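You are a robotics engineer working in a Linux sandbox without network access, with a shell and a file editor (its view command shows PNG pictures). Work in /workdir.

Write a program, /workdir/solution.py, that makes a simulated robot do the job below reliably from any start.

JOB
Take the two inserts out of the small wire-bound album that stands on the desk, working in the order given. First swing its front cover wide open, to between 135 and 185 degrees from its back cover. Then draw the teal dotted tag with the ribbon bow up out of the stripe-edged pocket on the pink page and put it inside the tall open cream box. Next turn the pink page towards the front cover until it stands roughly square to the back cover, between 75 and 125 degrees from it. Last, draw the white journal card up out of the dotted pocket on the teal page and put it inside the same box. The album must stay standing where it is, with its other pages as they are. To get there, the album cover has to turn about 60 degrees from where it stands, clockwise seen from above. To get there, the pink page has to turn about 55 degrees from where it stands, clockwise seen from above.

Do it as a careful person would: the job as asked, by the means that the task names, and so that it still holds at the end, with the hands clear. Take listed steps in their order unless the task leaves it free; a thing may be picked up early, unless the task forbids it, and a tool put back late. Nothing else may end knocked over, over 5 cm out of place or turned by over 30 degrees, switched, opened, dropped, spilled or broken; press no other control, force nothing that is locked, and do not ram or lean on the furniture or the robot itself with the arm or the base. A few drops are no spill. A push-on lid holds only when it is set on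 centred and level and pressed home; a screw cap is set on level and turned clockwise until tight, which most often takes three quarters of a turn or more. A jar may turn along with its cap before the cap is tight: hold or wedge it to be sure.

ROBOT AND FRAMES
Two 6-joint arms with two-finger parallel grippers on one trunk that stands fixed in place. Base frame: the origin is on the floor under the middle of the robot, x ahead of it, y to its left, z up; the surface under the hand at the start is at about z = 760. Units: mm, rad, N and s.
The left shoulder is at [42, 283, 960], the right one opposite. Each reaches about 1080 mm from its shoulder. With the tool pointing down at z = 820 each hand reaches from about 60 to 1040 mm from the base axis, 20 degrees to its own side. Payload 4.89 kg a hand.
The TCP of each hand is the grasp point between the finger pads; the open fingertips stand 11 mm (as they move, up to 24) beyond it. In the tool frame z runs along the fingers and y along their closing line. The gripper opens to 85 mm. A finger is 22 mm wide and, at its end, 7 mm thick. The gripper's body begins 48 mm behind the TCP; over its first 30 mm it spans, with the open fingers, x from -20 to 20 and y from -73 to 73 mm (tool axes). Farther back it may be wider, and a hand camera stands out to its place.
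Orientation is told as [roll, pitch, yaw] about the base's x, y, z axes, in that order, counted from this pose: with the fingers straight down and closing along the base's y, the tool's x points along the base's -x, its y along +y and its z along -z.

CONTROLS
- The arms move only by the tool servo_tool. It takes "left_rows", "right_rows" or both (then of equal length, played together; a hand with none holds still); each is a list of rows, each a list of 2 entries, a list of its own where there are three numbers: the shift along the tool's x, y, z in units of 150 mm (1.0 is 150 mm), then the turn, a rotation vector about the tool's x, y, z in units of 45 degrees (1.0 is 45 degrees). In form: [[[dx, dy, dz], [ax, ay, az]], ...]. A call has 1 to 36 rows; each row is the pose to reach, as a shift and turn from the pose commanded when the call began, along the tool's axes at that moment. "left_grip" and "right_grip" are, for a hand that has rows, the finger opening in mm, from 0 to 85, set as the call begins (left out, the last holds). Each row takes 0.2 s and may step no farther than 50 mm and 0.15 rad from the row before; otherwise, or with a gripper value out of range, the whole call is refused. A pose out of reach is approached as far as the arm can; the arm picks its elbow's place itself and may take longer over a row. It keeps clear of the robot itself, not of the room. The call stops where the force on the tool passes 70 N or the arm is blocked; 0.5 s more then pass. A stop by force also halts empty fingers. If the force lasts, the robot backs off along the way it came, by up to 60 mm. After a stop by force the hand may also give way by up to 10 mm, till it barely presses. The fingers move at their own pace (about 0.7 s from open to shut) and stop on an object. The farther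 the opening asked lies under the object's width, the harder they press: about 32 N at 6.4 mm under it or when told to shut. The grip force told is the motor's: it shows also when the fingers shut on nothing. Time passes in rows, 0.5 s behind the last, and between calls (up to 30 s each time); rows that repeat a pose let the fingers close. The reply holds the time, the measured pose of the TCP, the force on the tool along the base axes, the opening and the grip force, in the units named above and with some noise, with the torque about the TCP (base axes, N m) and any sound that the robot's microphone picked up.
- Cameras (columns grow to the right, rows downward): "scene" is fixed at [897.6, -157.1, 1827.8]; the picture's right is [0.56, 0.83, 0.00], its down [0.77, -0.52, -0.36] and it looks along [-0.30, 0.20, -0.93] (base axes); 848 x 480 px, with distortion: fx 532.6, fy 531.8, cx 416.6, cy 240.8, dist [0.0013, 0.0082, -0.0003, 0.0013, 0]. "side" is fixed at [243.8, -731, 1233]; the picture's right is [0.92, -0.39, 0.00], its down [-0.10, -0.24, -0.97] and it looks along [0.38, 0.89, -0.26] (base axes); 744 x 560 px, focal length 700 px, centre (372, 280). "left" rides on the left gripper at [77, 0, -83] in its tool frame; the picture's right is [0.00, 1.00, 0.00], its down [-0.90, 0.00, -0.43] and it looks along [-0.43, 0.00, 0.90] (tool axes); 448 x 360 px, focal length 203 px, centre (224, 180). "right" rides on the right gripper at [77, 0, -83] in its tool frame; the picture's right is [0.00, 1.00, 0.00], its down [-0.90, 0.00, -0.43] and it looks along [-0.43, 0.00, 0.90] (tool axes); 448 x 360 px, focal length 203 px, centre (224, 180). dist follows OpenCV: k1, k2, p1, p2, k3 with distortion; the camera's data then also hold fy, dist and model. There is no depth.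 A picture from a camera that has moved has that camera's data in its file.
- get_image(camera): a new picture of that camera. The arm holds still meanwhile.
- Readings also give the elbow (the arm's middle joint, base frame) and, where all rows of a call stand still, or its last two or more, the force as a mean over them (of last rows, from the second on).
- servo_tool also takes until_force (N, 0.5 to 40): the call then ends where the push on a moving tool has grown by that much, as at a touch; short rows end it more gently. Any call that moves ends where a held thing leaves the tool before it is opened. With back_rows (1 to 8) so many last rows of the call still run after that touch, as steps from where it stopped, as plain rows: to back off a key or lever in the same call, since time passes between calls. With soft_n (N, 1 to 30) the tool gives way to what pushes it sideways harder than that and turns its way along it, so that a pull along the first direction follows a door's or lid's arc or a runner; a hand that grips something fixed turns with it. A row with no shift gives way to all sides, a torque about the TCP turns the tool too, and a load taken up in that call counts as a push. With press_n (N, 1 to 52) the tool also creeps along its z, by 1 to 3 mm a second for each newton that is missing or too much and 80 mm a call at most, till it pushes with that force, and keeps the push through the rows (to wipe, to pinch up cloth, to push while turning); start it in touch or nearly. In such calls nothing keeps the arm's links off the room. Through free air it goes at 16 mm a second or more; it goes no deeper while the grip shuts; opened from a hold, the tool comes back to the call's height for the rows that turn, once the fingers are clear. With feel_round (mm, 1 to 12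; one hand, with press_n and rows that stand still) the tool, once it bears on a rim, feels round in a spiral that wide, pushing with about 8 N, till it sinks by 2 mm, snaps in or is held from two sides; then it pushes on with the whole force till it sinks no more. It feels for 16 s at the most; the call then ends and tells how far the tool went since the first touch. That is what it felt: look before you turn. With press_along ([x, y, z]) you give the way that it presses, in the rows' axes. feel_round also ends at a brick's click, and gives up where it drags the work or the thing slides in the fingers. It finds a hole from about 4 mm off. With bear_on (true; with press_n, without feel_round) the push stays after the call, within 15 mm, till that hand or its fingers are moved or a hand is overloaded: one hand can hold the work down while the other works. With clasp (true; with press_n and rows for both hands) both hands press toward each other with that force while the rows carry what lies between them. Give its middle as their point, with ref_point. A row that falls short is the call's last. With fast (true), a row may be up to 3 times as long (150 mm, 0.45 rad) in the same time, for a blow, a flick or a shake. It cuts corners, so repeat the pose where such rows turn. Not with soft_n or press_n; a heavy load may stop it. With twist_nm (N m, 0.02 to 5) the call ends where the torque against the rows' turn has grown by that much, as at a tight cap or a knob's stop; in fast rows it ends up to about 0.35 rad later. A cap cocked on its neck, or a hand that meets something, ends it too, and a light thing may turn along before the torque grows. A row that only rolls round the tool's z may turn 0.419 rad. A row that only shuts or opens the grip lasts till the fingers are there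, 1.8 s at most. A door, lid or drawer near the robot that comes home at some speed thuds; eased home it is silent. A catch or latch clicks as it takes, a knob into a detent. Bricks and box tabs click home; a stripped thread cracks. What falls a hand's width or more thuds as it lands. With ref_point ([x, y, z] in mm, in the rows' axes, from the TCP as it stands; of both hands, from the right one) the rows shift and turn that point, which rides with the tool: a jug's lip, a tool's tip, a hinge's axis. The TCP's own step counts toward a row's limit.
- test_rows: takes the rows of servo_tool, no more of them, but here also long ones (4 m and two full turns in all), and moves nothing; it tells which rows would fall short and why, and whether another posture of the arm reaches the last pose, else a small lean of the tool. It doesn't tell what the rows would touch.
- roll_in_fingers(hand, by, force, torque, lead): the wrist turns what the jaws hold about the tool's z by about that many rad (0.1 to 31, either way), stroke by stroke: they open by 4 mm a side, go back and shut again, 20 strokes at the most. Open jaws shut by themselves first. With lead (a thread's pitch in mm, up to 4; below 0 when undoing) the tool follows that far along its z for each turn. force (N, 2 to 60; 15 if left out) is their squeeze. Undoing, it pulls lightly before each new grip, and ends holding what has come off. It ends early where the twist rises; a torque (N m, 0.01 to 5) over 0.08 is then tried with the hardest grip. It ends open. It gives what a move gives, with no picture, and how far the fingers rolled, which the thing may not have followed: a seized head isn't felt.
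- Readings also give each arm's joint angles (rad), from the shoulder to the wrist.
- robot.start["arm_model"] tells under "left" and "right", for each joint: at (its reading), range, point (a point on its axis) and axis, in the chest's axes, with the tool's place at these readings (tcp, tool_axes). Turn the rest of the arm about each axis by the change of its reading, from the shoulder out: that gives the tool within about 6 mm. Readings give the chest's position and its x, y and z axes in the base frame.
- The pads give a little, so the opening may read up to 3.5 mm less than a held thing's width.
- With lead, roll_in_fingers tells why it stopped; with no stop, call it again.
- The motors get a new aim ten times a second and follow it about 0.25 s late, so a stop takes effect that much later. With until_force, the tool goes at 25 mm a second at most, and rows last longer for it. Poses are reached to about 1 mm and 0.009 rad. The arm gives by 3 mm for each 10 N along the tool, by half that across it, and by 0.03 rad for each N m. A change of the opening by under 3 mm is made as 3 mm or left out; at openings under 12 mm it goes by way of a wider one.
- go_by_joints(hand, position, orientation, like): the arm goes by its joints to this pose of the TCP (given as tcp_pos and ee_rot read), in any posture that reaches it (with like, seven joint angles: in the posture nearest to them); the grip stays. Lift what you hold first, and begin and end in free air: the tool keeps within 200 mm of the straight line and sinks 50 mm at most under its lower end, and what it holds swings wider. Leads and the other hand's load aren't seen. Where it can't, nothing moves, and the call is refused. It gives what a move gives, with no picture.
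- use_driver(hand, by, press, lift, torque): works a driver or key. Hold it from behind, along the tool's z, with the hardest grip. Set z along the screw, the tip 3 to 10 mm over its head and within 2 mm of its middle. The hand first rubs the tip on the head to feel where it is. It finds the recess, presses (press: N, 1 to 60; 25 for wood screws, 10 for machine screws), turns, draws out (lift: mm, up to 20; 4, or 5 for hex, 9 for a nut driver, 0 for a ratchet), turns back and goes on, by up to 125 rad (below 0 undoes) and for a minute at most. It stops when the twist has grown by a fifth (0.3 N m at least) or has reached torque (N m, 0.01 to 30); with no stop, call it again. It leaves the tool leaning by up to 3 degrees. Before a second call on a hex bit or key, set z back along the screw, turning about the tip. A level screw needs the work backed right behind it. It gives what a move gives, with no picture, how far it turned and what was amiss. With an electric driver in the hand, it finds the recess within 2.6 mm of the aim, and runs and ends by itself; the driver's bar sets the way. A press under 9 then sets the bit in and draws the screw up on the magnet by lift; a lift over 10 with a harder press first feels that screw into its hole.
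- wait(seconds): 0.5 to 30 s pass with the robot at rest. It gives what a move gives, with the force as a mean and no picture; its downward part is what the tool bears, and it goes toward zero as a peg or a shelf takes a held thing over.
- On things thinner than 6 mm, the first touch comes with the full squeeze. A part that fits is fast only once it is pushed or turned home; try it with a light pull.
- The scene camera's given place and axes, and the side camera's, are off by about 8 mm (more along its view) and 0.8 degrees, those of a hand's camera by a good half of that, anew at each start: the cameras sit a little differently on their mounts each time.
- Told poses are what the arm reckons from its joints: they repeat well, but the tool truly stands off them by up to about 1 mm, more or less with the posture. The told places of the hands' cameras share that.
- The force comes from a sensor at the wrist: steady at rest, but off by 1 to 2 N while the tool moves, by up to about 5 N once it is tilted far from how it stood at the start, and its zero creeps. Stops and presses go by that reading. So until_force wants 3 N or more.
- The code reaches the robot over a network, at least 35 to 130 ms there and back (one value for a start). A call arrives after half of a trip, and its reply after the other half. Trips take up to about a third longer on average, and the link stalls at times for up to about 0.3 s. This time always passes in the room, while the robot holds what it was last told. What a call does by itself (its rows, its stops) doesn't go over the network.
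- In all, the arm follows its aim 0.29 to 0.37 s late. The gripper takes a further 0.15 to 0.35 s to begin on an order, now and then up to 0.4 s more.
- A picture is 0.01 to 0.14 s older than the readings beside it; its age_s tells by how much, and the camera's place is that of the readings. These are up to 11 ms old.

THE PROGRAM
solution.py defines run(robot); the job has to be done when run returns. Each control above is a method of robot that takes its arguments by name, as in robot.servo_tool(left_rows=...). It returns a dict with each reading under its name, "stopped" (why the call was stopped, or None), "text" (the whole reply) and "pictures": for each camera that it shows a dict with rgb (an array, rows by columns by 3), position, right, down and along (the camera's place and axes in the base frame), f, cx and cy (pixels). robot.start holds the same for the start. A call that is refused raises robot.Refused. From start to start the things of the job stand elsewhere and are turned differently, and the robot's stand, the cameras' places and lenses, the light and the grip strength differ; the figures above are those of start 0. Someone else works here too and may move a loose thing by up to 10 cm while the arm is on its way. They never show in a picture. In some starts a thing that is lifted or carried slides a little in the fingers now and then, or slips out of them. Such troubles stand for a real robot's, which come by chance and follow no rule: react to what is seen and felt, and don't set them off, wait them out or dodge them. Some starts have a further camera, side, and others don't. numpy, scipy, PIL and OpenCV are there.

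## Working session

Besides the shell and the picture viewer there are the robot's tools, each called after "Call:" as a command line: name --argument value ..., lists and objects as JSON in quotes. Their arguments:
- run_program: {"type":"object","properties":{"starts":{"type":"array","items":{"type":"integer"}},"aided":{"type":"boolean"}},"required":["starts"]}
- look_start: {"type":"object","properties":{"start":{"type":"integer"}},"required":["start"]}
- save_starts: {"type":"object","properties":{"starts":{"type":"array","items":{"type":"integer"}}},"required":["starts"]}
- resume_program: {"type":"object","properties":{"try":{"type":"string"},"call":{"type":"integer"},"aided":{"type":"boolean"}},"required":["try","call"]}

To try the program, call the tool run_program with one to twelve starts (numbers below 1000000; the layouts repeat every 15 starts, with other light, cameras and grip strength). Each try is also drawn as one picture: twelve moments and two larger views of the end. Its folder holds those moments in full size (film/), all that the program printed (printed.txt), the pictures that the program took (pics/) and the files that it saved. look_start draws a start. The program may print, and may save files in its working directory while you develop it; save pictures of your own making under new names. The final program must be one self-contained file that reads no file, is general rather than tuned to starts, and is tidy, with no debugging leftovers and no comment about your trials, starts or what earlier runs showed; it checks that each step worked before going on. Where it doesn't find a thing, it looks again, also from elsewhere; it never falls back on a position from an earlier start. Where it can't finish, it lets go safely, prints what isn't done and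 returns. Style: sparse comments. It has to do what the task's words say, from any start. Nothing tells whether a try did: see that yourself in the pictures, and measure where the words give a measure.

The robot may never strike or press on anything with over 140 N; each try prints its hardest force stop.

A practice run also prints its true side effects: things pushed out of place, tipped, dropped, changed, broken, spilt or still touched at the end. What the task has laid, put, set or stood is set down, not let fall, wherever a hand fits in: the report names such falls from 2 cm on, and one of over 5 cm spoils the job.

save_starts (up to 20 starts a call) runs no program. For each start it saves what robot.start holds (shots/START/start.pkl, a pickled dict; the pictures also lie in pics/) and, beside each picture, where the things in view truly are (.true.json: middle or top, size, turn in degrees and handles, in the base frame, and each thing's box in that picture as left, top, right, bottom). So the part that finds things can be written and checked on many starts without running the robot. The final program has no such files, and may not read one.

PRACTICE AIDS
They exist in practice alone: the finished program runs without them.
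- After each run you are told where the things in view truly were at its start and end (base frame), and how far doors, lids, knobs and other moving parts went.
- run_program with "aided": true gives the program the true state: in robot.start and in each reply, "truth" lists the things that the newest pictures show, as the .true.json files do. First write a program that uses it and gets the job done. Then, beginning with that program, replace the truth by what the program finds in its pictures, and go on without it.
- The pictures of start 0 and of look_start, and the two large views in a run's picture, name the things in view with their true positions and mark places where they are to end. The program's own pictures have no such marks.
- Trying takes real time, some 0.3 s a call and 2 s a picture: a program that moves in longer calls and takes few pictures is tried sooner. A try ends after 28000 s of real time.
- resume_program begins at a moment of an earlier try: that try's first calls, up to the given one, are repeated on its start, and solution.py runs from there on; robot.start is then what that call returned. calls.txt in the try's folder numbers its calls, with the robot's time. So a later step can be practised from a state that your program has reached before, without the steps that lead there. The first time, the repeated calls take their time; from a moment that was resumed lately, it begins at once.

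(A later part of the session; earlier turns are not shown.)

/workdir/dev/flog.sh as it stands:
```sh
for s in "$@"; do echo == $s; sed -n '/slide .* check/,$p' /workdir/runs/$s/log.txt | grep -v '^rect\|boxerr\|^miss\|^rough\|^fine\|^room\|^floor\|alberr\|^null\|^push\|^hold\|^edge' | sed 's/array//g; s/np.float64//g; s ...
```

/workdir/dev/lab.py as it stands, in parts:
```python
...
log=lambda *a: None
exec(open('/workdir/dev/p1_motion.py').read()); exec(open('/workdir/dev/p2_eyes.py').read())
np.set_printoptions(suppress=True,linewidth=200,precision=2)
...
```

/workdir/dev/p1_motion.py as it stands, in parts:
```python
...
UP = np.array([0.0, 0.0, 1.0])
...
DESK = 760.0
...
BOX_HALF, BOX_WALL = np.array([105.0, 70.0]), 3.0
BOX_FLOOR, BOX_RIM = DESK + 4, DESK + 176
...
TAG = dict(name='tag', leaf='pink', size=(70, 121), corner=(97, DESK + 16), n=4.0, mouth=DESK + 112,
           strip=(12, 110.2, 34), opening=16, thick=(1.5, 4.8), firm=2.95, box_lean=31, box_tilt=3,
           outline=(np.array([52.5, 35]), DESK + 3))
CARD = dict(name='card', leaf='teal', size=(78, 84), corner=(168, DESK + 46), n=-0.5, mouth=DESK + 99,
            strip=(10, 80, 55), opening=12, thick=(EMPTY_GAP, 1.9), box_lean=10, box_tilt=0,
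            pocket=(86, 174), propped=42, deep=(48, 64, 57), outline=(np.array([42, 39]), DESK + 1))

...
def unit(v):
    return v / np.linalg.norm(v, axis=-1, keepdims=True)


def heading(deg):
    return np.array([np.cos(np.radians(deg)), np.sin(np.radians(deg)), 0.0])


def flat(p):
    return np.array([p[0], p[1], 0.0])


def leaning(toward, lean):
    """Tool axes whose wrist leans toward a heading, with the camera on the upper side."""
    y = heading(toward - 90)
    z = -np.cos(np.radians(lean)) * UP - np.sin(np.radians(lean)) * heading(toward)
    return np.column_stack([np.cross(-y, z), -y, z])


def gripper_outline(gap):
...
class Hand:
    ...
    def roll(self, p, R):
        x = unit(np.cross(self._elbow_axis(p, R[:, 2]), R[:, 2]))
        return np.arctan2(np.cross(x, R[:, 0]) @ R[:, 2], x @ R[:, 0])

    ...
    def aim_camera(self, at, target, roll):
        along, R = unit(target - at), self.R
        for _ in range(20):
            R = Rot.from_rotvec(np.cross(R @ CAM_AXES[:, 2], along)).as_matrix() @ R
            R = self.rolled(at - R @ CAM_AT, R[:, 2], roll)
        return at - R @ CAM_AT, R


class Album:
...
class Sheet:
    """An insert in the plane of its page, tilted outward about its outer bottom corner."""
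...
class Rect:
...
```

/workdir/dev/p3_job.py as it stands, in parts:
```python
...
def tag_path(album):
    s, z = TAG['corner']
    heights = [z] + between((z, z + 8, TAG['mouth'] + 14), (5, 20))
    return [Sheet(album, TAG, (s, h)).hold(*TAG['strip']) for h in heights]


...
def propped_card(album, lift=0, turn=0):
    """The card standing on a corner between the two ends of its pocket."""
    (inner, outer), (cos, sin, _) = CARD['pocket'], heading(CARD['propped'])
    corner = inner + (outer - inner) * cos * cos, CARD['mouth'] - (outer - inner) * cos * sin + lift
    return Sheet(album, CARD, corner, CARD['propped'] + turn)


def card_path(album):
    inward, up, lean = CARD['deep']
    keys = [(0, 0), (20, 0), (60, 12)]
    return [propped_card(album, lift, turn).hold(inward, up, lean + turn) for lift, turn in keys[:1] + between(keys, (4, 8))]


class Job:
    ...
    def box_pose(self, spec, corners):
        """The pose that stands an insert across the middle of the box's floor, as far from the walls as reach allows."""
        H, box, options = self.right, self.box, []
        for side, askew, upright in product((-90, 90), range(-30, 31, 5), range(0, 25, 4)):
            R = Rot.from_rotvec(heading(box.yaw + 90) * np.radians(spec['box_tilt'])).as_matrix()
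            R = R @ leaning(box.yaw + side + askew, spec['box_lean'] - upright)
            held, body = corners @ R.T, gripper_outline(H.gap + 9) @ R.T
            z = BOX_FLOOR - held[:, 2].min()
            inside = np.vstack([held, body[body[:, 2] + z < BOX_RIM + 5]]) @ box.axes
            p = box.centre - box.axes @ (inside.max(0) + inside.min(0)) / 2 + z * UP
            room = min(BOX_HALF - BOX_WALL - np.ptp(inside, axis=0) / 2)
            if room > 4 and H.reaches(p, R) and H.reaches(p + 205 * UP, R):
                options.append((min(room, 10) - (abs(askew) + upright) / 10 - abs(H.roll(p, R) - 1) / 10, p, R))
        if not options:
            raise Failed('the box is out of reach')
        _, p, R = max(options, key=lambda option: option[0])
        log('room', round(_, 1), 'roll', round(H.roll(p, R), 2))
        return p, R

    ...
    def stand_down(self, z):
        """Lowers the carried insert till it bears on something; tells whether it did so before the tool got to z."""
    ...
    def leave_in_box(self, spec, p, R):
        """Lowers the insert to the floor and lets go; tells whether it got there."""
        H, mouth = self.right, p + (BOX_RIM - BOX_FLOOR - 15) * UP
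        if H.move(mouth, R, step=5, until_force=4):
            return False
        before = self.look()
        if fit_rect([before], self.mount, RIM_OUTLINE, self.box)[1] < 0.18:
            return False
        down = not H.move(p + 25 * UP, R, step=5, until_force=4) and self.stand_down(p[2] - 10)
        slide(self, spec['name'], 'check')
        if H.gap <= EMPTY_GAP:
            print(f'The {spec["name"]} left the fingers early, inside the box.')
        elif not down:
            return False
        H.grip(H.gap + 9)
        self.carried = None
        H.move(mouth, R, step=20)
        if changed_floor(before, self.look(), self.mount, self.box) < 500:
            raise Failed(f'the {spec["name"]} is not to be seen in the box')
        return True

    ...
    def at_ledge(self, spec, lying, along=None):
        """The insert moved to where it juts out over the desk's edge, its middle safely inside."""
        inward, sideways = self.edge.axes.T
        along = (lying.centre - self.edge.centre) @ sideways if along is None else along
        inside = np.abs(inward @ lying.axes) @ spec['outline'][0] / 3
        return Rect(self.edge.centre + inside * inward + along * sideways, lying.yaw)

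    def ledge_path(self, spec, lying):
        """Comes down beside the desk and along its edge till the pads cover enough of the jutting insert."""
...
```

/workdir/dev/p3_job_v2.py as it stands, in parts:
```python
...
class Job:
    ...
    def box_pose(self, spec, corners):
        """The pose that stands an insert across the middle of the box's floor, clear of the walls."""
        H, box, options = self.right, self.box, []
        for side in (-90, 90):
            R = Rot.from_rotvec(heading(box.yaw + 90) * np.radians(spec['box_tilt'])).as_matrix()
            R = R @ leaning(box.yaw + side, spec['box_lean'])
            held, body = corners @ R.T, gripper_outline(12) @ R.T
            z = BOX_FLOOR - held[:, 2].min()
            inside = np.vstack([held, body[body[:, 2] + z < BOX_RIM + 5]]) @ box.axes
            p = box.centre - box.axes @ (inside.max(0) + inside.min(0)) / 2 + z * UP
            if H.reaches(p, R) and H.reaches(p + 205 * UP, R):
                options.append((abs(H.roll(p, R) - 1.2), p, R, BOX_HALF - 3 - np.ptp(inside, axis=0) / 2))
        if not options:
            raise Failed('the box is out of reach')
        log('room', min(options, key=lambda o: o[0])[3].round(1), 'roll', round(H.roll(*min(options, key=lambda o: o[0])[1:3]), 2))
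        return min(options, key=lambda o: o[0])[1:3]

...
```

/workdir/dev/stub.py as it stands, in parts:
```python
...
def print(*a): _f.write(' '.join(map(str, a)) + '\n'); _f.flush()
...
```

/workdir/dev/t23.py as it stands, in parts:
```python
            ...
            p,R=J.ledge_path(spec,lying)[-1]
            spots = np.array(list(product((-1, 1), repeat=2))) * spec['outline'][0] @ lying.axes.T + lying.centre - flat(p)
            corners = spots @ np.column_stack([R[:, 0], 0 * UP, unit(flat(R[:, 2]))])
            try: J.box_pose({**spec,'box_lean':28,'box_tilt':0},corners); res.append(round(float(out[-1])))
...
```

```bash
cd /workdir; cp dev/good_040.py solution.py; N=60 sh dev/flog.sh 060_start137 060_start145; N=12 sh dev/flog.sh 060_start139; for s in 135 142 144; do echo $s; sed -n '/ledge/,$p' runs/060_start$s/log.txt | cut -c1-140| head -24; done
```

```text
== 060_start137
 slide tag check t 100.0 -149. 124. 303. foot 760.0 tilt 90 z 1115.0 gap 0.0 -0.6, 0.9, 0.3 
 near 671. -159. found 700., -105., 76.0 true 704.0, -96.0, 762.0 -14.0 90 box 517. -291. t 122.0
drag 700. -105. to 554. -72. lean -1.0
 touch 0.3 -0.4 2.4 -0.7 -0.6 0.4
 end -146.1 33.4 0.6 1.8, -0.4, 3.4
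 near 554. -72. found 668., -97., 75.5 true 671.0, -87.0, 762.0 -15.0 90 box 517. -291. t 147.7
drag 668. -97. to 522. -65. lean -1.0
 touch 0.6 0.2 2.2 0.4 -1.3 1.3
 end -147.1 32.2 0.6 1.5, 0.1, 2.6
 near 522. -65. found 621., -86., 74.5 true 624.0, -76.0, 762.0 -15.0 90 box 517. -291. t 172.5
drag 621. -86. to 474. -54. lean -1.0
 touch -0.2 -0.2 2.2 -0.1 0. 0.2
 end -147. 31.1 0.6 0.5, 0.3, 3.6
 near 474. -54. found 591., -79., 74.5 true 594.0, -69.0, 762.0 -15.0 90 box 517. -291. t 196.7
drag 591. -79. to 456. -50. lean -1.0
 touch 0.7 0.3 2.1 0.7 0.2 1.2
 end -136.4 28.6 0.6 -0.5, -0.3, 1.6
 near 456. -50. found 518., -62., 74.5 true 521.0, -52.0, 762.0 -16.0 90 box 517. -292. t 220.9
drag 518. -62. to 456. -62. lean -1.0
 touch 0.4 0.3 2.2 -0.5 0.3 1.5
 end -62.5 -0.1 1.9 1.5, 0.2, 4.0
 near 456. -62. found 478., -61., 73.5 true 482.0, -51.0, 762.0 -16.0 90 box 518. -291. t 243.2
drag 478. -61. to 456. -61. lean -1.0
 touch 0.4 0. 2. -0.1 -0.3 1.1
 end -21.9 0.1 2. 2.1, 0.7, 6.0
 near 456. -61. found 461., -60., 74.0 true 466.0, -50.0, 762.0 -17.0 90 box 517. -291. t 265.6
drag 461. -60. to 456. -60. lean -1.0
 touch 0. 0.1 2.1 -0.4 0.5 1.1
 end -3.9 -0.2 1.8 2.0, -0.1, 5.5
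 near 456. -60. found 458., -61., 73.5 true 462.0, -51.0, 762.0 -17.0 90 box 517. -291. t 288.8
 slide tag ledge t 311.0 -51. -4. -6. foot 760.0 tilt 77 z 769.5 gap 4.4 -3.2, 0.1, 19.8 
 slide tag raised t 316.2 -51. -0. -5. foot 974.0 tilt 75 z 996.3 gap 1.5 -3.5, 1.7, 2.2 
 slide tag check t 332.8 -48. -1. -11. foot 862.0 tilt 54 z 937.3 gap 1.5 0.7, 0.1, 0.4 row 15 : the force on the tool changed 
early touch -0.9 -0.8 212.1
 slide tag check t 349.5 -48. -1. -12. foot 857.0 tilt 53 z 932.1 gap 1.5 -0.9, 0.8, 1.9 row 16 : the force on the tool changed 
early touch 0.9 0.3 211.7
 slide tag check t 362.2 -47. -1. -12. foot 856.0 tilt 52 z 930.9 gap 1.5 -0.6, 0.6, 1.0 row 16 : the force on the tool changed 
early touch 0.3 0.6 212.1
 slide tag check t 374.7 -47. -0. -14. foot 854.0 tilt 51 z 928.2 gap 1.5 -0.9, 0.8, 1.5 row 16 : the force on the tool changed 
early touch 0.3 -0. 212.1
 slide tag check t 388.3 -46. -1. -14. foot 852.0 tilt 51 z 926.4 gap 1.5 -0.9, -0.3, 2.8 row 16 : the force on the tool changed 
early touch 2.000e-01 -7.000e-01 2.121e+02
 slide tag check t 402.5 -47. -1. -15. foot 852.0 tilt 51 z 925.7 gap 1.5 0.3, 0.9, 1.1 row 17 : the force on the tool changed 
early touch -0.6 0.8 212. 
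== 060_start145
 slide tag check t 95.3 -204. 76. 302. foot 760.0 tilt 90 z 1116.6 gap 0.0 -1.3, 0.7, -0.4 
 near 813. -87. found 893., -149., 136.0 true 902.0, -157.0, 762.0 -135.0 90 box 556. -217. t 119.7
drag 893. -149. to 757. -86. lean -1.0
 touch 0.8 -0.1 1.6 -0.1 -0.4 -0.4
 end -136.2 63.4 0.9 0.1, -0.1, -0.3
 near 757. -86. found 838., -123., 134.5 true 847.0, -130.0, 762.0 -135.0 90 box 556. -217. t 146.0
drag 838. -123. to 705. -53. lean -1.0
 touch -0.6 -0.3 1.5 -0.5 -0.5 0.2
 end -132.5 69.8 0.3 0.0, -0.8, 0.3
 near 705. -53. found 780., -90., 133.5 true 789.0, -97.0, 762.0 -136.0 90 box 556. -217. t 169.8
drag 780. -90. to 643. -29. lean -1.0
 touch 0.8 -0. 1.8 -0.2 -0.2 0.2
 end -137.8 60.9 0.3 -0.2, -0.1, -0.4
 near 643. -29. found 718., -60., 132.0 true 726.0, -68.0, 762.0 -138.0 90 box 556. -217. t 193.8
drag 718. -60. to 580. -1. lean -1.0
 touch -0.3 -0.2 1.6 -0.3 -0.4 -0.1
 end -137.9 59.3 0.8 -0.2, 0.1, -0.2
 near 580. -1. found 652., -31., 129.5 true 660.0, -39.0, 762.0 -140.0 90 box 556. -217. t 218.5
drag 652. -31. to 514. 28. lean -1.0
 touch 0.3 -0.1 1.6 -0.5 -0.2 0.4
 end -138.9 59. 1.2 0.8, -1.0, 2.7
 near 514. 28. found 581., 1., 127.5 true 589.0, -7.0, 762.0 -142.0 90 box 555. -217. t 242.1
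drag 581. 1. to 509. 10. lean -1.0
 touch -0.2 0.2 1.7 -0.7 0.1 0.6
 end -72.3 9.7 1.6 1.7, -1.2, 5.1
 near 509. 10. found 543., 7., 129.5 true 551.0, -2.0, 762.0 -141.0 90 box 556. -217. t 263.5
drag 543. 7. to 509. 10. lean -1.0
 touch -0. -0.2 1.7 -0.5 -0.6 0.1
 end -33.9 3.5 1.5 0.6, -0.6, 2.4
 near 509. 10. found 522., 9., 128.5 true 530.0, 1.0, 762.0 -141.0 90 box 556. -217. t 286.0
drag 522. 9. to 509. 9. lean -1.0
 touch 0.3 -0. 1.6 0.1 -0.3 0.4
 end -12.2 -0.8 1.4 1.3, 0.0, 4.6
 near 509. 9. found 517., 9., 128.5 true 525.0, 1.0, 762.0 -141.0 90 box 556. -217. t 308.4
drag 517. 9. to 509. 9. lean -1.0
 touch -0.5 0.4 1.7 -0.3 -0.8 0. 
 end -7. 0.1 1.6 1.2, -0.9, 4.6
 near 509. 9. found 515., 9., 128.5 true 522.0, 1.0, 762.0 -141.0 90 box 556. -217. t 331.4
drag 515. 9. to 509. 9. lean -1.0
 touch 0.3 -0.1 1.8 -0.2 -0.6 0.4
 end -4.7 -0.1 1.5 1.6, -0.3, 4.4
 near 509. 9. found 511., 9., 128.5 true 519.0, 0.0, 762.0 -141.0 90 box 556. -217. t 353.6
 slide tag ledge t 375.3 -38. -14. 54. foot 760.0 tilt 91 z 766.5 gap 7.9 1.9, -3.2, 5.0 
 slide tag raised t 380.5 -38. -1. 56. foot 955.0 tilt 107 z 995.9 gap 1.6 2.2, -3.1, -1.2 
 slide tag check t 397.7 -36. -1. 59. foot 763.0 tilt 176 z 898.1 gap 1.6 -1.1, 0.4, 2.8 row 27 : the force on the tool changed 
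early touch 0.4 -0.6 211.9
 slide tag check t 412.8 -34. -1. 64. foot 763.0 tilt 171 z 904.1 gap 1.6 -0.8, 0.6, 2.8 row 27 : the force on the tool changed 
early touch -1.100e+00 -2.000e-01 2.122e+02
 slide tag check t 427.9 -34. -1. 65. foot 763.0 tilt 172 z 903.5 gap 1.6 -1.4, 0.2, 1.5 row 27 : the force on the tool changed 
early touch -1.000e-01 -3.000e-01 2.122e+02
 slide tag check t 442.8 -34. -1. 63. foot 763.0 tilt 172 z 903.1 gap 1.6 -0.8, 0.6, 1.6 row 27 : the force on the tool changed 
early touch -3.000e-01 -1.000e-01 2.121e+02
 slide tag check t 457.8 -35. -1. 63. foot 763.0 tilt 173 z 902.2 gap 1.6 -0.7, 0.4, 2.9 row 27 : the force on the tool changed 
early touch -1. -0.4 212.2
 slide tag check t 472.9 -35. -0. 62. foot 764.0 tilt 173 z 901.9 gap 1.6 -0.9, 0.3, 1.6 row 27 : the force on the tool changed 
early touch -0.5 0.3 211.9
== 060_start139
 slide tag check t 98.1 -240. 3. 238. foot 760.0 tilt 90 z 1118.4 gap 0.0 2.1, 2.1, 0.4 
 near 812. -136. found None true 798.0, -234.0, 795.0 168.0 90 box 583. -356. t 133.2
135
   slide tag ledge t 275.0 [-48.  -3.  -5.] foot 758.0 tilt 77 z 769.4 gap 5.2 [1.9, -0.9, 15.9] 
   slide tag raised t 280.0 [-49.   1.  -2.] foot 972.0 tilt 76 z 996.2 gap 1.6 [2.2, 0.6, -2.6] 
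room 1.3 roll -0.05
rect 936.0 [ 519. -137.] 135.5 0.52 0.54
   boxerr [-2. -1.] -0.5 at [521.0, -136.0, 848.0]
room 1.3 roll -0.05
floor 13.3 [-0.3 -0.2  0.3]
floor 13.3 [-0.5 -0.3  0.4]
floor 13.2 [-0.7 -0.4  3.1]
   slide tag check t 307.0 [-50.   1.   1.] foot 764.0 tilt 67 z 843.4 gap 1.6 [0.2, 0.4, 2.8] 
rough [926. 130.] [0.43 0.48 0.53 0.58]
fine [0.62 0.51 0.67 0.46 0.54]
   album t 320.1 [926.  129.4] 280.5 [  6.4  46.3 148.6   2.6]
   alberr [ 0.  -0.6] [0.3 0.3 0.4 0.3] lat [-0.9 -1.1]
142
   slide tag ledge t 337.4 [-51.  -5.  22.] foot 760.0 tilt 88 z 768.8 gap 6.0 [0.1, 3.4, 16.6] 
   slide tag raised t 342.6 [-51.  -1.  23.] foot 973.0 tilt 85 z 996.0 gap 1.6 [-0.3, 3.3, 3.2] 
room 6.2 roll 0.41
rect 936.0 [461. -75.] 89.0 0.55 0.56
   boxerr [0. 0.] 0.0 at [461.0, -75.0, 848.0]
room 6.2 roll 0.41
floor 10.1 [ 0.5 -0.4 -0.2]
floor 10.1 [ 0.5 -0.1  0.4]
floor 9.8 [-0.2 -0.3  2.1]
   slide tag check t 370.5 [-50.  -1.  22.] foot 762.0 tilt 95 z 840.3 gap 1.6 [-0.3, -0.3, 2.2] 
rough [873. 133.] [0.45 0.56 0.46 0.53]
fine [0.64 0.54 0.68 0.5  0.55]
   album t 383.1 [877.  130.4] 280.4 [  6.5  46.  148.5   2.7]
   alberr [0.  0.4] [0.3 0.3 0.2 0.2] lat [-0.3 -0.6]
144
   slide tag ledge t 374.6 [-29. -11.  46.] foot 760.0 tilt 90 z 767.1 gap 9.7 [-3.1, 0.4, 6.4] 
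   slide tag raised t 379.9 [-28.  -1.  49.] foot 958.0 tilt 104 z 996.2 gap 1.6 [-1.6, -2.0, -4.2] 
room 9.1 roll 2.0
rect 936.0 [ 533. -545.] 120.0 0.55 0.61
   boxerr [-1.  1.] 0.0 at [534.0, -546.0, 848.0]
room 9.1 roll 1.99
   slide tag check t 398.7 [-27.  -2.  52.] foot 817.0 tilt 165 z 945.7 gap 1.6 [0.2, -0.8, -1.4] row 19 : the force on the tool changed 
early touch [ -0.5   0.4 212.1]
room 9.1 roll 1.99
rect 936.0 [ 535. -544.] 120.0 0.55 0.61
   boxerr [0. 1.] 0.0 at [535.0, -545.0, 848.0]
room 9.1 roll 2.0
floor 23.0 [1.  0.3 1.1]
floor 22.9 [0.7 0.2 3.5]
   slide tag check t 422.0 [-27.  -1.  52.] foot 757.0 tilt 165 z 886.0 gap 1.6 [-0.4, -1.1, 2.6] 
rough [877.  80.] [0.38 0.54 0.53 0.56]
fine [0.66 0.58 0.69 0.51 0.59]
   album t 436.3 [876.7  81.3] 280.5 [  6.5  46.7 148.5   2.7]
   alberr [-0.3  1.3] [0.6 0.4 0.3 0.3] lat [ 0.4 -0.6]
```

```bash
cd /workdir; cat > dev/t24.py <<'E'
exec(open('/workdir/dev/lab.py').read())
keep=slide=compare=log=lambda *a:None
exec(open('/workdir/dev/p3_job.py').read())
class Rb: start={}
J=Job(Rb); J.box=box=Rect(flat(np.array([520,-200.])),90); J.edge=Rect(np.array([438.,-130,0]),0)
def room(corners,askew,lean,tilt=0):
    R = Rot.from_rotvec(heading(box.yaw + 90) * np.radians(tilt)).as_matrix()@leaning(box.yaw + 90 + askew, lean)
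    held, body = corners @ R.T, gripper_outline(11) @ R.T
    z = BOX_FLOOR - held[:, 2].min()
    inside = np.vstack([held, body[body[:, 2] + z < BOX_RIM + 5]]) @ box.axes
    return min(BOX_HALF - BOX_WALL - np.ptp(inside, axis=0) / 2)
A=Album(flat(np.array([928,130.])),dict(back=280.4, gold=277, teal=273.5, pink=233.5, cover=131.3))
for spec,sh,(p,R) in ((TAG,Sheet(A,TAG),tag_path(A)[0]),(CARD,propped_card(A),card_path(A)[0])):
    c=(sh.corners-p)@R
    print(spec['name'],[[round(room(c,a,spec['box_lean']-u,spec['box_tilt'])) for a in range(-90,91,15)] for u in (0,12,24)])
for spec,half in ((TAG,(75,35)),(TAG,(52.5,35)),(CARD,(42,39))):
  for yw in range(0,180,15):
    lying=J.at_ledge(spec,Rect(J.edge.centre,yw)); p,R=J.ledge_path(spec,lying)[-1]
    spots = np.array(list(product((-1, 1), repeat=2))) * half @ lying.axes.T + lying.centre - flat(p)
    c = spots @ np.column_stack([R[:, 0], 0 * UP, unit(flat(R[:, 2]))])
    T=np.array([[room(c,a,l) for l in range(0,56,4)] for a in range(0,91,10)])
    print(half,yw,c.mean(0).round(),[(10*i,4*T[i].argmax().item(),round(T[i].max())) for i in (0,3,6,8,9)])
E
python dev/t24.py
```

```text
tag [[5, 7, 10, 8, 6, 8, 13, 7, 6, 9, 14, 14, 13], [18, 20, 19, 20, 18, 19, 18, 18, 17, 20, 21, 22, 22], [25, 24, 23, 23, 16, 10, 8, 10, 16, 24, 23, 24, 27]]
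card [[2, -2, 0, 6, 10, 17, 19, 17, 10, 6, 0, -2, 2], [2, -1, -2, -7, -16, -22, -22, -22, -16, -7, -2, -1, 2], [-4, -3, -3, -17, -31, -38, -39, -38, -31, -17, -3, -3, -4]]
(75, 35) 0 [-27.   0.  46.] [(0, 28, -9), (30, 28, 0), (60, 28, 9), (80, 20, 8), (90, 20, 7)]
(75, 35) 15 [-33.   0.  38.] [(0, 8, -14), (30, 8, -3), (60, 36, 3), (80, 28, 3), (90, 8, 2)]
(75, 35) 30 [-37.   0.  29.] [(0, 16, -11), (30, 16, -1), (60, 16, -1), (80, 44, 0), (90, 8, 2)]
(75, 35) 45 [-41.   0.  19.] [(0, 24, -9), (30, 20, 0), (60, 12, -1), (80, 8, -1), (90, 12, 2)]
(75, 35) 60 [-42.   0.  11.] [(0, 32, -13), (30, 24, -4), (60, 8, 0), (80, 8, -1), (90, 8, 2)]
(75, 35) 75 [-42.   0.   2.] [(0, 8, -10), (30, 16, -3), (60, 8, 0), (80, 8, -1), (90, 8, 2)]
(75, 35) 90 [-16.   0.  59.] [(0, 0, 8), (30, 0, 15), (60, 8, 19), (80, 8, 21), (90, 0, 23)]
(75, 35) 105 [-22.   0.  55.] [(0, 0, 25), (30, 8, 21), (60, 16, 17), (80, 12, 19), (90, 8, 18)]
(75, 35) 120 [-28.   0.  48.] [(0, 12, 29), (30, 16, 23), (60, 24, 13), (80, 16, 13), (90, 0, 14)]
(75, 35) 135 [-32.   0.  43.] [(0, 24, 31), (30, 16, 22), (60, 8, 12), (80, 8, 12), (90, 4, 13)]
(75, 35) 150 [-33.   0.  40.] [(0, 28, 17), (30, 24, 17), (60, 16, 11), (80, 16, 12), (90, 8, 11)]
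(75, 35) 165 [-31.   0.  43.] [(0, 32, 5), (30, 28, 8), (60, 20, 12), (80, 20, 12), (90, 16, 11)]
(52.5, 35) 0 [-27.   0.  46.] [(0, 0, 6), (30, 12, 12), (60, 24, 2), (80, 28, 2), (90, 0, 2)]
(52.5, 35) 15 [-33.   0.  38.] [(0, 8, 8), (30, 12, 10), (60, 8, 0), (80, 0, -1), (90, 0, 2)]
(52.5, 35) 30 [-37.   0.  29.] [(0, 16, 5), (30, 20, 7), (60, 16, -1), (80, 0, -1), (90, 0, 2)]
(52.5, 35) 45 [-41.   0.  19.] [(0, 24, 5), (30, 28, 3), (60, 16, -1), (80, 0, -1), (90, 4, 2)]
(52.5, 35) 60 [-42.   0.  11.] [(0, 24, 4), (30, 24, 5), (60, 12, -1), (80, 0, -1), (90, 4, 2)]
(52.5, 35) 75 [-42.   0.   2.] [(0, 24, 4), (30, 24, 5), (60, 16, -1), (80, 0, -1), (90, 0, 2)]
(52.5, 35) 90 [-16.   0.  59.] [(0, 0, 16), (30, 8, 19), (60, 8, 8), (80, 8, 8), (90, 4, 10)]
(52.5, 35) 105 [-22.   0.  55.] [(0, 0, 26), (30, 12, 19), (60, 16, 6), (80, 16, 5), (90, 8, 5)]
(52.5, 35) 120 [-28.   0.  48.] [(0, 12, 30), (30, 8, 17), (60, 24, 2), (80, 32, 2), (90, 0, 2)]
(52.5, 35) 135 [-32.   0.  43.] [(0, 12, 21), (30, 12, 17), (60, 12, 1), (80, 12, 0), (90, 0, 2)]
(52.5, 35) 150 [-33.   0.  40.] [(0, 16, 13), (30, 12, 14), (60, 16, 1), (80, 16, 1), (90, 0, 2)]
(52.5, 35) 165 [-31.   0.  43.] [(0, 16, 7), (30, 16, 15), (60, 20, 2), (80, 20, 2), (90, 0, 2)]
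(42, 39) 0 [-23.   0.  47.] [(0, 0, 14), (30, 8, 15), (60, 20, 1), (80, 20, 0), (90, 0, 2)]
(42, 39) 15 [-28.   0.  42.] [(0, 4, 19), (30, 4, 11), (60, 4, 0), (80, 0, -1), (90, 0, 2)]
(42, 39) 30 [-33.   0.  33.] [(0, 16, 14), (30, 16, 8), (60, 12, -1), (80, 0, -1), (90, 0, 2)]
(42, 39) 45 [-36.   0.  26.] [(0, 16, 15), (30, 16, 8), (60, 8, 0), (80, 0, -1), (90, 0, 2)]
(42, 39) 60 [-38.   0.  20.] [(0, 16, 13), (30, 12, 9), (60, 8, 0), (80, 0, -1), (90, 0, 2)]
(42, 39) 75 [-38.   0.  14.] [(0, 16, 10), (30, 16, 8), (60, 12, -1), (80, 0, -1), (90, 0, 2)]
(42, 39) 90 [-21.   0.  50.] [(0, 0, 16), (30, 8, 17), (60, 16, 2), (80, 20, 1), (90, 0, 2)]
(42, 39) 105 [-27.   0.  44.] [(0, 4, 22), (30, 4, 12), (60, 4, 0), (80, 0, -1), (90, 0, 2)]
(42, 39) 120 [-32.   0.  37.] [(0, 12, 20), (30, 12, 9), (60, 8, 0), (80, 0, -1), (90, 0, 2)]
(42, 39) 135 [-35.   0.  30.] [(0, 12, 20), (30, 8, 11), (60, 8, 0), (80, 0, -1), (90, 0, 2)]
(42, 39) 150 [-37.   0.  24.] [(0, 16, 14), (30, 12, 9), (60, 8, 0), (80, 0, -1), (90, 0, 2)]
(42, 39) 165 [-36.   0.  20.] [(0, 16, 10), (30, 12, 9), (60, 8, 0), (80, 0, -1), (90, 0, 2)]
```

```bash
cd /workdir; python - <<'E'
s=open('dev/p3_job.py').read()
def rep(a,b):
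    global s
    assert s.count(a)==1,a
    s=s.replace(a,b)
rep("for side, askew, upright in product((-90, 90), range(-30, 31, 5), range(0, 25, 4)):","for side, upright in product(range(0, 360, 5), range(0, 25, 4)):")
rep("leaning(box.yaw + side + askew, spec","leaning(box.yaw + side, spec")
rep("if room > 4 and H.reaches","if room > 0 and H.reaches")
rep("options.append((min(room, 10) - (abs(askew) + upright) / 10 - abs(H.roll(p, R) - 1) / 10, p, R))",
    "options.append((min(room, 10) - (abs(side % 180 - 90) + upright + abs(H.roll(p, R) - 1)) / 20, p, R))")
rep("self.stand_down(p[2] - 10)","self.stand_down(p[2] - 10 - spec['bow'])")
rep("""        spots = np.array(list(product((-1, 1), repeat=2))) * spec['outline'][0] @ lying.axes.T + lying.centre - flat(p)
""","""        half = spec['outline'][0] + (spec['bow'], 0)
        spots = np.array(list(product((-1, 1), repeat=2))) * half @ lying.axes.T + lying.centre - flat(p)
""")
rep("for _ in range(20):\n            over_box","for _ in range(30):\n            over_box")
open('dev/p3_job.py','w').write(s)
s=open('dev/p1_motion.py').read()
rep("outline=(np.array([52.5, 35]), DESK + 3))","outline=(np.array([52.5, 35]), DESK + 3), bow=22)")
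rep("outline=(np.array([42, 39]), DESK + 1))","outline=(np.array([42, 39]), DESK + 1), bow=0)")
open('dev/p1_motion.py','w').write(s)
E
cat > dev/t25.py <<'E'
# nominal box poses: old against new
exec(open('/workdir/dev/lab.py').read())
keep=slide=compare=log=lambda *a:None
exec(open('/workdir/dev/p3_job_v4.py').read()); Old=Job
exec(open('/workdir/dev/p3_job.py').read())
class Rb: start={}
BX={0:(521,-136,136),1:(504,-192,113),2:(518,-291,124),3:(626,-67,155),4:(582,-358,38),5:(521,-288,85),6:(574,-240,-4),7:(461,-75,89),8:(640,-17,-49),9:(534,-546,120),10:(557,-216,68),11:(566,-188,115),12:(520,-195,138),13:(563,-116,82),14:(540,-432,95)}
A=Album(flat(np.array([928,130.])),dict(back=280.4, gold=277, teal=273.5, pink=233.5, cover=131.3))
for i,b in BX.items():
    o=[]
    for spec,sh,(p,R) in ((TAG,Sheet(A,TAG),tag_path(A)[0]),(CARD,propped_card(A),card_path(A)[0])):
        c=(sh.corners-p)@R; r=[]
        for K in (Old,Job):
            J=K(Rb); J.state['right_finger_gap']=2; J.box=Rect(flat(np.array(b[:2],float)),b[2]); t=time.time(); r.append(J.box_pose(spec,c)); t=time.time()-t
        o+= [np.linalg.norm(r[0][0]-r[1][0]).round(1), np.degrees(Rot.from_matrix(r[0][1].T@r[1][1]).magnitude()).round(1)]
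    print(i,*o,round(t,2))
E
python dev/t25.py; python dev/t23.py | head -3
```

```text
0 0.0 0.0 0.0 0.0 0.13
1 0.0 0.0 0.0 0.0 0.13
2 0.0 0.0 0.0 0.0 0.13
3 0.0 0.0 0.0 0.0 0.13
4 0.0 0.0 0.0 0.0 0.13
5 0.0 0.0 0.0 0.0 0.13
6 0.0 0.0 0.0 0.0 0.13
7 0.0 0.0 0.0 0.0 0.13
8 0.0 0.0 0.0 0.0 0.12
9 0.0 0.0 0.0 0.0 0.14
10 0.0 0.0 0.0 0.0 0.12
11 0.0 0.0 0.0 0.0 0.12
12 0.0 0.0 0.0 0.0 0.12
13 0.0 0.0 0.0 0.0 0.12
14 0.0 0.0 0.0 0.0 0.12
0 136.0 8 8 5 5 4 4 9 10 9 10 9 8 9 9 9 10 9 9 9 9 9 10 9 9 | 1.0
1 113.0 8 8 5 5 4 4 9 10 9 10 9 8 9 9 9 10 9 9 9 9 9 10 9 9 | 0.9
2 124.0 8 8 5 5 4 4 9 10 9 10 9 8 9 9 9 10 9 9 9 9 9 10 9 9 | 1.0
```

```bash
cd /workdir; (cat dev/p1_motion.py dev/p2_eyes.py dev/p3_job.py dev/dbg.py dev/drop.py; echo "WHICH = TAG") > solution.py; python -m py_compile solution.py; echo ok
```

```text
ok
```

Call:
run_program --starts '[137,145,141,148]' --aided true

```text
start 137: the program ran to its end; ended at 416 s after 207 calls; force stops 0; side effects: none; picture: runs/061_start137/film.png
truly, at the start (base frame, mm): album cover middle [826.0, 135.0, 822.0], turned to 100.0 degrees (shut 0.0, open 194.0); dotted tag middle [890.0, 81.0, 840.0], turned -125.0 degrees; photo box middle [518.0, -291.0, 848.0], turned 124.0 degrees; pink page middle [875.0, 56.0, 820.0], turned to 45.0 degrees (shut 0.0, open 186.0); journal card middle [937.0, 1.0, 848.0], turned -86.0 degrees
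truly, at the end (base frame, mm): album cover middle [863.0, 210.0, 822.0], turned to 148.9 degrees (shut 0.0, open 194.0); dotted tag middle [536.0, -325.0, 766.0], turned 167.0 degrees; photo box middle [518.0, -291.0, 848.0], turned 124.0 degrees; pink page middle [872.0, 57.0, 820.0], turned to 47.0 degrees (shut 0.0, open 186.0); journal card middle [938.0, 1.0, 848.0], turned -86.0 degrees; scrapbook layout middle [1055.0, -85.0, 913.0], turned -90.0 degrees; teal page middle [937.0, 32.0, 823.0], turned to 6.3 degrees (shut 0.0, open 182.0); gold dotted page middle [946.0, 34.0, 826.0], turned to 2.9 degrees (shut 0.0, open 178.0); scrapbook album middle [944.0, 38.0, 822.0], turned -90.0 degrees; lid middle [996.0, -340.0, 856.0], turned -112.0 degrees; white paint bottle middle [996.0, -340.0, 810.0], turned -112.0 degrees; lid middle [1012.0, -386.0, 856.0], turned -80.0 degrees; brads drawer middle [1221.0, -152.0, 1009.0], slid to -0.0 (shut 0.0, open 240.0); gold drawer middle [1221.0, 11.0, 1109.0], slid to 0.0 (shut 0.0, open 240.0); blank chipboard tag middle [788.0, -390.0, 764.0], turned -87.0 degrees; clips drawer middle [1221.0, 11.0, 1009.0], slid to -0.0 (shut 0.0, open 240.0)
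truly, parts that move: album cover turns from 0 (shut) to 194 (open) degrees: 100 at the start, 100 to 149.1 on the way, 148.9 at the end; pink page turns from 0 (shut) to 186 (open) degrees: 45 at the start, 44.2 to 47.1 on the way, 47 at the end; teal page turns from 0 (shut) to 182 (open) degrees: 6.8 at the start, 6.3 to 6.8 on the way, 6.3 at the end; gold dotted page turns from 0 (shut) to 178 (open) degrees: 3.2 at the start, 2.9 to 3.2 on the way, 2.9 at the end; clips drawer slides from 0 (shut) to 240 (open) mm: -0 at the start, -0 to -0 on the way, -0 at the end; gold drawer slides from 0 (shut) to 240 (open) mm: 0 at the start, 0 to 0 on the way, 0 at the end; twine drawer slides from 0 (shut) to 240 (open) mm: 0 at the start, 0 to 0 on the way, 0 at the end; brads drawer slides from 0 (shut) to 240 (open) mm: -0 at the start, -0 to -0 on the way, -0 at the end
drop after 389 of 593
Stopped because test over. Not done: turning the pink page; putting the journal card in the box; checking the leaves at the end.

start 145: the program ran to its end; ended at 430 s after 214 calls; force stops 0; side effects: none; picture: runs/061_start145/film.png
truly, at the start (base frame, mm): album cover middle [876.0, 135.0, 822.0], turned to 100.0 degrees (shut 0.0, open 194.0); dotted tag middle [940.0, 81.0, 840.0], turned -125.0 degrees; photo box middle [557.0, -216.0, 848.0], turned 68.0 degrees; pink page middle [925.0, 56.0, 820.0], turned to 45.0 degrees (shut 0.0, open 186.0); journal card middle [987.0, 1.0, 848.0], turned -86.0 degrees
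truly, at the end (base frame, mm): album cover middle [916.0, 212.0, 822.0], turned to 150.9 degrees (shut 0.0, open 194.0); dotted tag middle [569.0, -242.0, 799.0], turned -158.0 degrees; photo box middle [557.0, -216.0, 848.0], turned 68.0 degrees; pink page middle [921.0, 57.0, 820.0], turned to 47.3 degrees (shut 0.0, open 186.0); journal card middle [988.0, 1.0, 848.0], turned -86.0 degrees; scrapbook layout middle [1105.0, -85.0, 913.0], turned -90.0 degrees; teal page middle [987.0, 32.0, 823.0], turned to 6.4 degrees (shut 0.0, open 182.0); gold dotted page middle [996.0, 34.0, 826.0], turned to 2.8 degrees (shut 0.0, open 178.0); scrapbook album middle [994.0, 39.0, 822.0], turned -90.0 degrees; lid middle [1046.0, -340.0, 856.0], turned -112.0 degrees; glue stick middle [1210.0, -60.0, 1231.0], turned -90.0 degrees; blank chipboard tag middle [838.0, -390.0, 764.0], turned -87.0 degrees; white paint bottle middle [1046.0, -340.0, 810.0], turned -112.0 degrees; glue stick cap middle [1210.0, -60.0, 1271.0], turned -90.0 degrees; lid middle [1062.0, -386.0, 856.0], turned -80.0 degrees; pencil middle [1200.0, 80.0, 1194.0], turned -84.0 degrees
truly, parts that move: album cover turns from 0 (shut) to 194 (open) degrees: 100 at the start, 100 to 151 on the way, 150.9 at the end; pink page turns from 0 (shut) to 186 (open) degrees: 45 at the start, 45 to 47.4 on the way, 47.3 at the end; teal page turns from 0 (shut) to 182 (open) degrees: 6.8 at the start, 6.4 to 6.8 on the way, 6.4 at the end; gold dotted page turns from 0 (shut) to 178 (open) degrees: 3.2 at the start, 2.8 to 3.2 on the way, 2.8 at the end; clips drawer slides from 0 (shut) to 240 (open) mm: -0 at the start, -0 to -0 on the way, -0 at the end; gold drawer slides from 0 (shut) to 240 (open) mm: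 0 at the start, 0 to 0 on the way, 0 at the end; twine drawer slides from 0 (shut) to 240 (open) mm: 0 at the start, 0 to 0 on the way, 0 at the end; brads drawer slides from 0 (shut) to 240 (open) mm: -0 at the start, -0 to -0 on the way, -0 at the end
drop after 248 of 558
Stopped because test over. Not done: turning the pink page; putting the journal card in the box; checking the leaves at the end.

start 141: the program ran to its end; ended at 419 s after 210 calls; force stops 0; side effects: none; picture: runs/061_start141/film.png
truly, at the start (base frame, mm): album cover middle [826.0, 185.0, 822.0], turned to 100.0 degrees (shut 0.0, open 194.0); dotted tag middle [890.0, 131.0, 840.0], turned -125.0 degrees; photo box middle [574.0, -240.0, 848.0], turned -4.0 degrees; pink page middle [875.0, 106.0, 820.0], turned to 45.0 degrees (shut 0.0, open 186.0); journal card middle [937.0, 51.0, 848.0], turned -86.0 degrees
truly, at the end (base frame, mm): album cover middle [863.0, 260.0, 822.0], turned to 148.6 degrees (shut 0.0, open 194.0); dotted tag middle [576.0, -257.0, 765.0], turned -108.0 degrees; photo box middle [574.0, -240.0, 848.0], turned -4.0 degrees; pink page middle [873.0, 107.0, 820.0], turned to 46.4 degrees (shut 0.0, open 186.0); journal card middle [937.0, 51.0, 848.0], turned -86.0 degrees; scrapbook layout middle [1055.0, -35.0, 913.0], turned -90.0 degrees; teal page middle [937.0, 82.0, 823.0], turned to 6.4 degrees (shut 0.0, open 182.0); gold dotted page middle [945.0, 84.0, 826.0], turned to 2.9 degrees (shut 0.0, open 178.0); scrapbook album middle [944.0, 89.0, 822.0], turned -90.0 degrees; lid middle [996.0, -290.0, 856.0], turned -112.0 degrees; glue stick middle [1160.0, -10.0, 1231.0], turned -90.0 degrees; glue stick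 cap middle [1160.0, -10.0, 1271.0], turned -90.0 degrees; pencil middle [1150.0, 130.0, 1194.0], turned -84.0 degrees; white paint bottle middle [996.0, -290.0, 810.0], turned -112.0 degrees; lid middle [1012.0, -336.0, 856.0], turned -80.0 degrees; buttons drawer middle [1221.0, -102.0, 1109.0], slid to 0.0 (shut 0.0, open 240.0)
truly, parts that move: album cover turns from 0 (shut) to 194 (open) degrees: 100 at the start, 100 to 148.7 on the way, 148.6 at the end; pink page turns from 0 (shut) to 186 (open) degrees: 45 at the start, 44.6 to 46.6 on the way, 46.4 at the end; teal page turns from 0 (shut) to 182 (open) degrees: 6.8 at the start, 6.4 to 6.8 on the way, 6.4 at the end; gold dotted page turns from 0 (shut) to 178 (open) degrees: 3.2 at the start, 2.9 to 3.2 on the way, 2.9 at the end; clips drawer slides from 0 (shut) to 240 (open) mm: -0 at the start, -0 to -0 on the way, -0 at the end; gold drawer slides from 0 (shut) to 240 (open) mm: 0 at the start, 0 to 0 on the way, 0 at the end; twine drawer slides from 0 (shut) to 240 (open) mm: 0 at the start, 0 to 0 on the way, 0 at the end; brads drawer slides from 0 (shut) to 240 (open) mm: -0 at the start, -0 to -0 on the way, -0 at the end
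drop after 155 of 563
Stopped because test over. Not done: turning the pink page; putting the journal card in the box; checking the leaves at the end.

start 148: the program ran to its end; ended at 336 s after 167 calls; force stops 0; side effects: none; picture: runs/061_start148/film.png
truly, at the start (base frame, mm): album cover middle [876.0, 135.0, 822.0], turned to 100.0 degrees (shut 0.0, open 194.0); dotted tag middle [940.0, 81.0, 840.0], turned -125.0 degrees; photo box middle [563.0, -116.0, 848.0], turned 82.0 degrees; pink page middle [925.0, 56.0, 820.0], turned to 45.0 degrees (shut 0.0, open 186.0); journal card middle [987.0, 1.0, 848.0], turned -86.0 degrees
truly, at the end (base frame, mm): album cover middle [913.0, 209.0, 822.0], turned to 148.4 degrees (shut 0.0, open 194.0); dotted tag middle [520.0, 90.0, 762.0], turned -94.0 degrees; photo box middle [563.0, -116.0, 848.0], turned 82.0 degrees; pink page middle [922.0, 57.0, 820.0], turned to 46.6 degrees (shut 0.0, open 186.0); journal card middle [987.0, 1.0, 848.0], turned -86.0 degrees
truly, parts that move: album cover turns from 0 (shut) to 194 (open) degrees: 100 at the start, 100 to 148.5 on the way, 148.4 at the end; pink page turns from 0 (shut) to 186 (open) degrees: 45 at the start, 45 to 46.6 on the way, 46.6 at the end; teal page turns from 0 (shut) to 182 (open) degrees: 6.8 at the start, 6.5 to 6.8 on the way, 6.5 at the end; gold dotted page turns from 0 (shut) to 178 (open) degrees: 3.2 at the start, 2.9 to 3.2 on the way, 2.9 at the end; clips drawer slides from 0 (shut) to 240 (open) mm: -0 at the start, -0 to -0 on the way, -0 at the end; gold drawer slides from 0 (shut) to 240 (open) mm: 0 at the start, 0 to 0 on the way, 0 at the end; twine drawer slides from 0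 (shut) to 240 (open) mm: 0 at the start, 0 to 0 on the way, 0 at the end; brads drawer slides from 0 (shut) to 240 (open) mm: -0 at the start, -0 to -0 on the way, -0 at the end
drop after 390 of 496
Stopped because the right hand did not get where it was sent (out of reach). Not done: putting the tag in the box; turning the pink page; putting the journal card in the box; checking the leaves at the end.
```

```bash
cd /workdir; cp dev/good_040.py solution.py; for s in 137 145 141 148; do echo $s $(grep -c '^drag' runs/061_start$s/log.txt); sed -n '/ledge/,$p' runs/061_start$s/log.txt | grep -v '^rect\|boxerr\|^rough\|^fine\|alberr' | cut -c1-140| head -16; done
```

```text
137 9
   slide tag ledge t 369.4 [-52.  -5.   1.] foot 760.0 tilt 78 z 769.2 gap 4.8 [-4.4, -0.7, 17.5] 
   slide tag raised t 374.6 [-53.  -0.   1.] foot 973.0 tilt 77 z 996.6 gap 1.5 [-3.6, 2.0, 2.3] 
room 1.2 roll 1.71
room 1.2 roll 1.71
floor 27.2 [-1.2  0.3  1.4]
   slide tag check t 400.1 [-53.  -0.   2.] foot 764.0 tilt 67 z 843.9 gap 1.5 [-0.5, -0.6, 1.2] 
   album t 411.5 [926.  130.3] 280.5 [  6.2  46.8 148.7   2.7]
145 10
   slide tag ledge t 381.8 [-42.  -0.  11.] foot 759.0 tilt 95 z 768.4 gap 7.6 [1.5, -4.0, 11.3] 
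   slide tag raised t 387.0 [-41.   1.  11.] foot 969.0 tilt 105 z 996.8 gap 1.6 [1.7, -3.1, 0.2] 
room 1.1 roll 1.16
room 1.1 roll 1.18
floor 23.1 [ 0.5 -0.2  0.4]
floor 23.1 [0.2 0.  3.4]
   slide tag check t 414.2 [-41.   1.  10.] foot 754.0 tilt 123 z 844.9 gap 1.6 [-1.2, 0.6, 3.7] 
   album t 426.3 [976.4 130.9] 280.4 [  6.4  47.  150.7   2.6]
141 9
   slide tag ledge t 371.1 [-33.  -4.  25.] foot 759.0 tilt 93 z 769.1 gap 6.1 [0.6, 3.0, 15.8] 
   slide tag raised t 376.3 [-34.  -1.  25.] foot 970.0 tilt 96 z 996.0 gap 1.6 [0.6, 3.0, -0.4] 
room 1.4 roll 0.86
room 1.4 roll 0.87
floor 30.4 [0.2 0.  0.2]
floor 30.4 [ 0.  -0.1  2.6]
   slide tag check t 403.6 [-34.  -1.  25.] foot 763.0 tilt 94 z 835.5 gap 1.6 [-0.2, 0.5, 2.6] 
   album t 415.0 [926.3 179. ] 280.6 [  6.5  46.5 148.7   2.9]
148 8
```

```bash
cd /workdir; N=50 sh dev/flog.sh 061_start148 | grep -v "touch\| end"; tail -12 runs/061_start148/calls.txt | cut -c1-260; for s in 137 145 141; do python - <<E
import re
L=open('runs/061_start$s/calls.txt').read()
print(len(L.splitlines()))
E
done
```

```text
== 061_start148
 slide tag check t 104.7 -272. 66. 245. foot 760.0 tilt 90 z 1114.5 gap 0.0 0.4, 1.7, -0.5 
 near 685. -140. found 788., -110., 177.5 true 799.0, -109.0, 762.0 -91.0 90 box 563. -117. t 127.1
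drag 788. -110. to 733. 30. lean -1.0
 near 733. 30. found 767., -47., 177.0 true 779.0, -47.0, 762.0 -92.0 90 box 563. -117. t 153.3
drag 767. -47. to 710. 90. lean -1.0
 near 710. 90. found 741., 26., 175.5 true 752.0, 26.0, 762.0 -94.0 90 box 563. -117. t 180.8
drag 741. 26. to 670. 90. lean -1.0
 near 670. 90. found 698., 70., 176.0 true 709.0, 70.0, 762.0 -94.0 90 box 563. -117. t 204.1
drag 698. 70. to 549. 86. lean -1.0
 near 549. 86. found 660., 76., 176.0 true 670.0, 75.0, 762.0 -94.0 90 box 563. -117. t 229.9
drag 660. 76. to 510. 90. lean -1.0
 near 510. 90. found 591., 84., 175.5 true 603.0, 84.0, 762.0 -94.0 90 box 563. -117. t 255.2
drag 591. 84. to 508. 90. lean -1.0
 near 508. 90. found 537., 89., 175.5 true 548.0, 89.0, 762.0 -94.0 90 box 564. -117. t 277.6
drag 537. 89. to 508. 90. lean -1.0
 near 508. 90. found 513., 90., 175.5 true 524.0, 90.0, 762.0 -94.0 90 box 563. -117. t 301.0
drag 513. 90. to 508. 90. lean -1.0
 near 508. 90. found 509., 90., 175.0 true 520.0, 90.0, 762.0 -94.0 90 box 563. -117. t 326.1
156 315.1 s servo_tool
157 317.1 s servo_tool
158 320.0 s servo_tool
159 322.8 s servo_tool
160 322.9 s get_image
161 326.1 s servo_tool
162 326.1 s get_image
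163 329.1 s servo_tool
164 331.7 s servo_tool
165 333.8 s servo_tool
166 334.8 s servo_tool
167 336.4 s servo_tool
207
214
210
```

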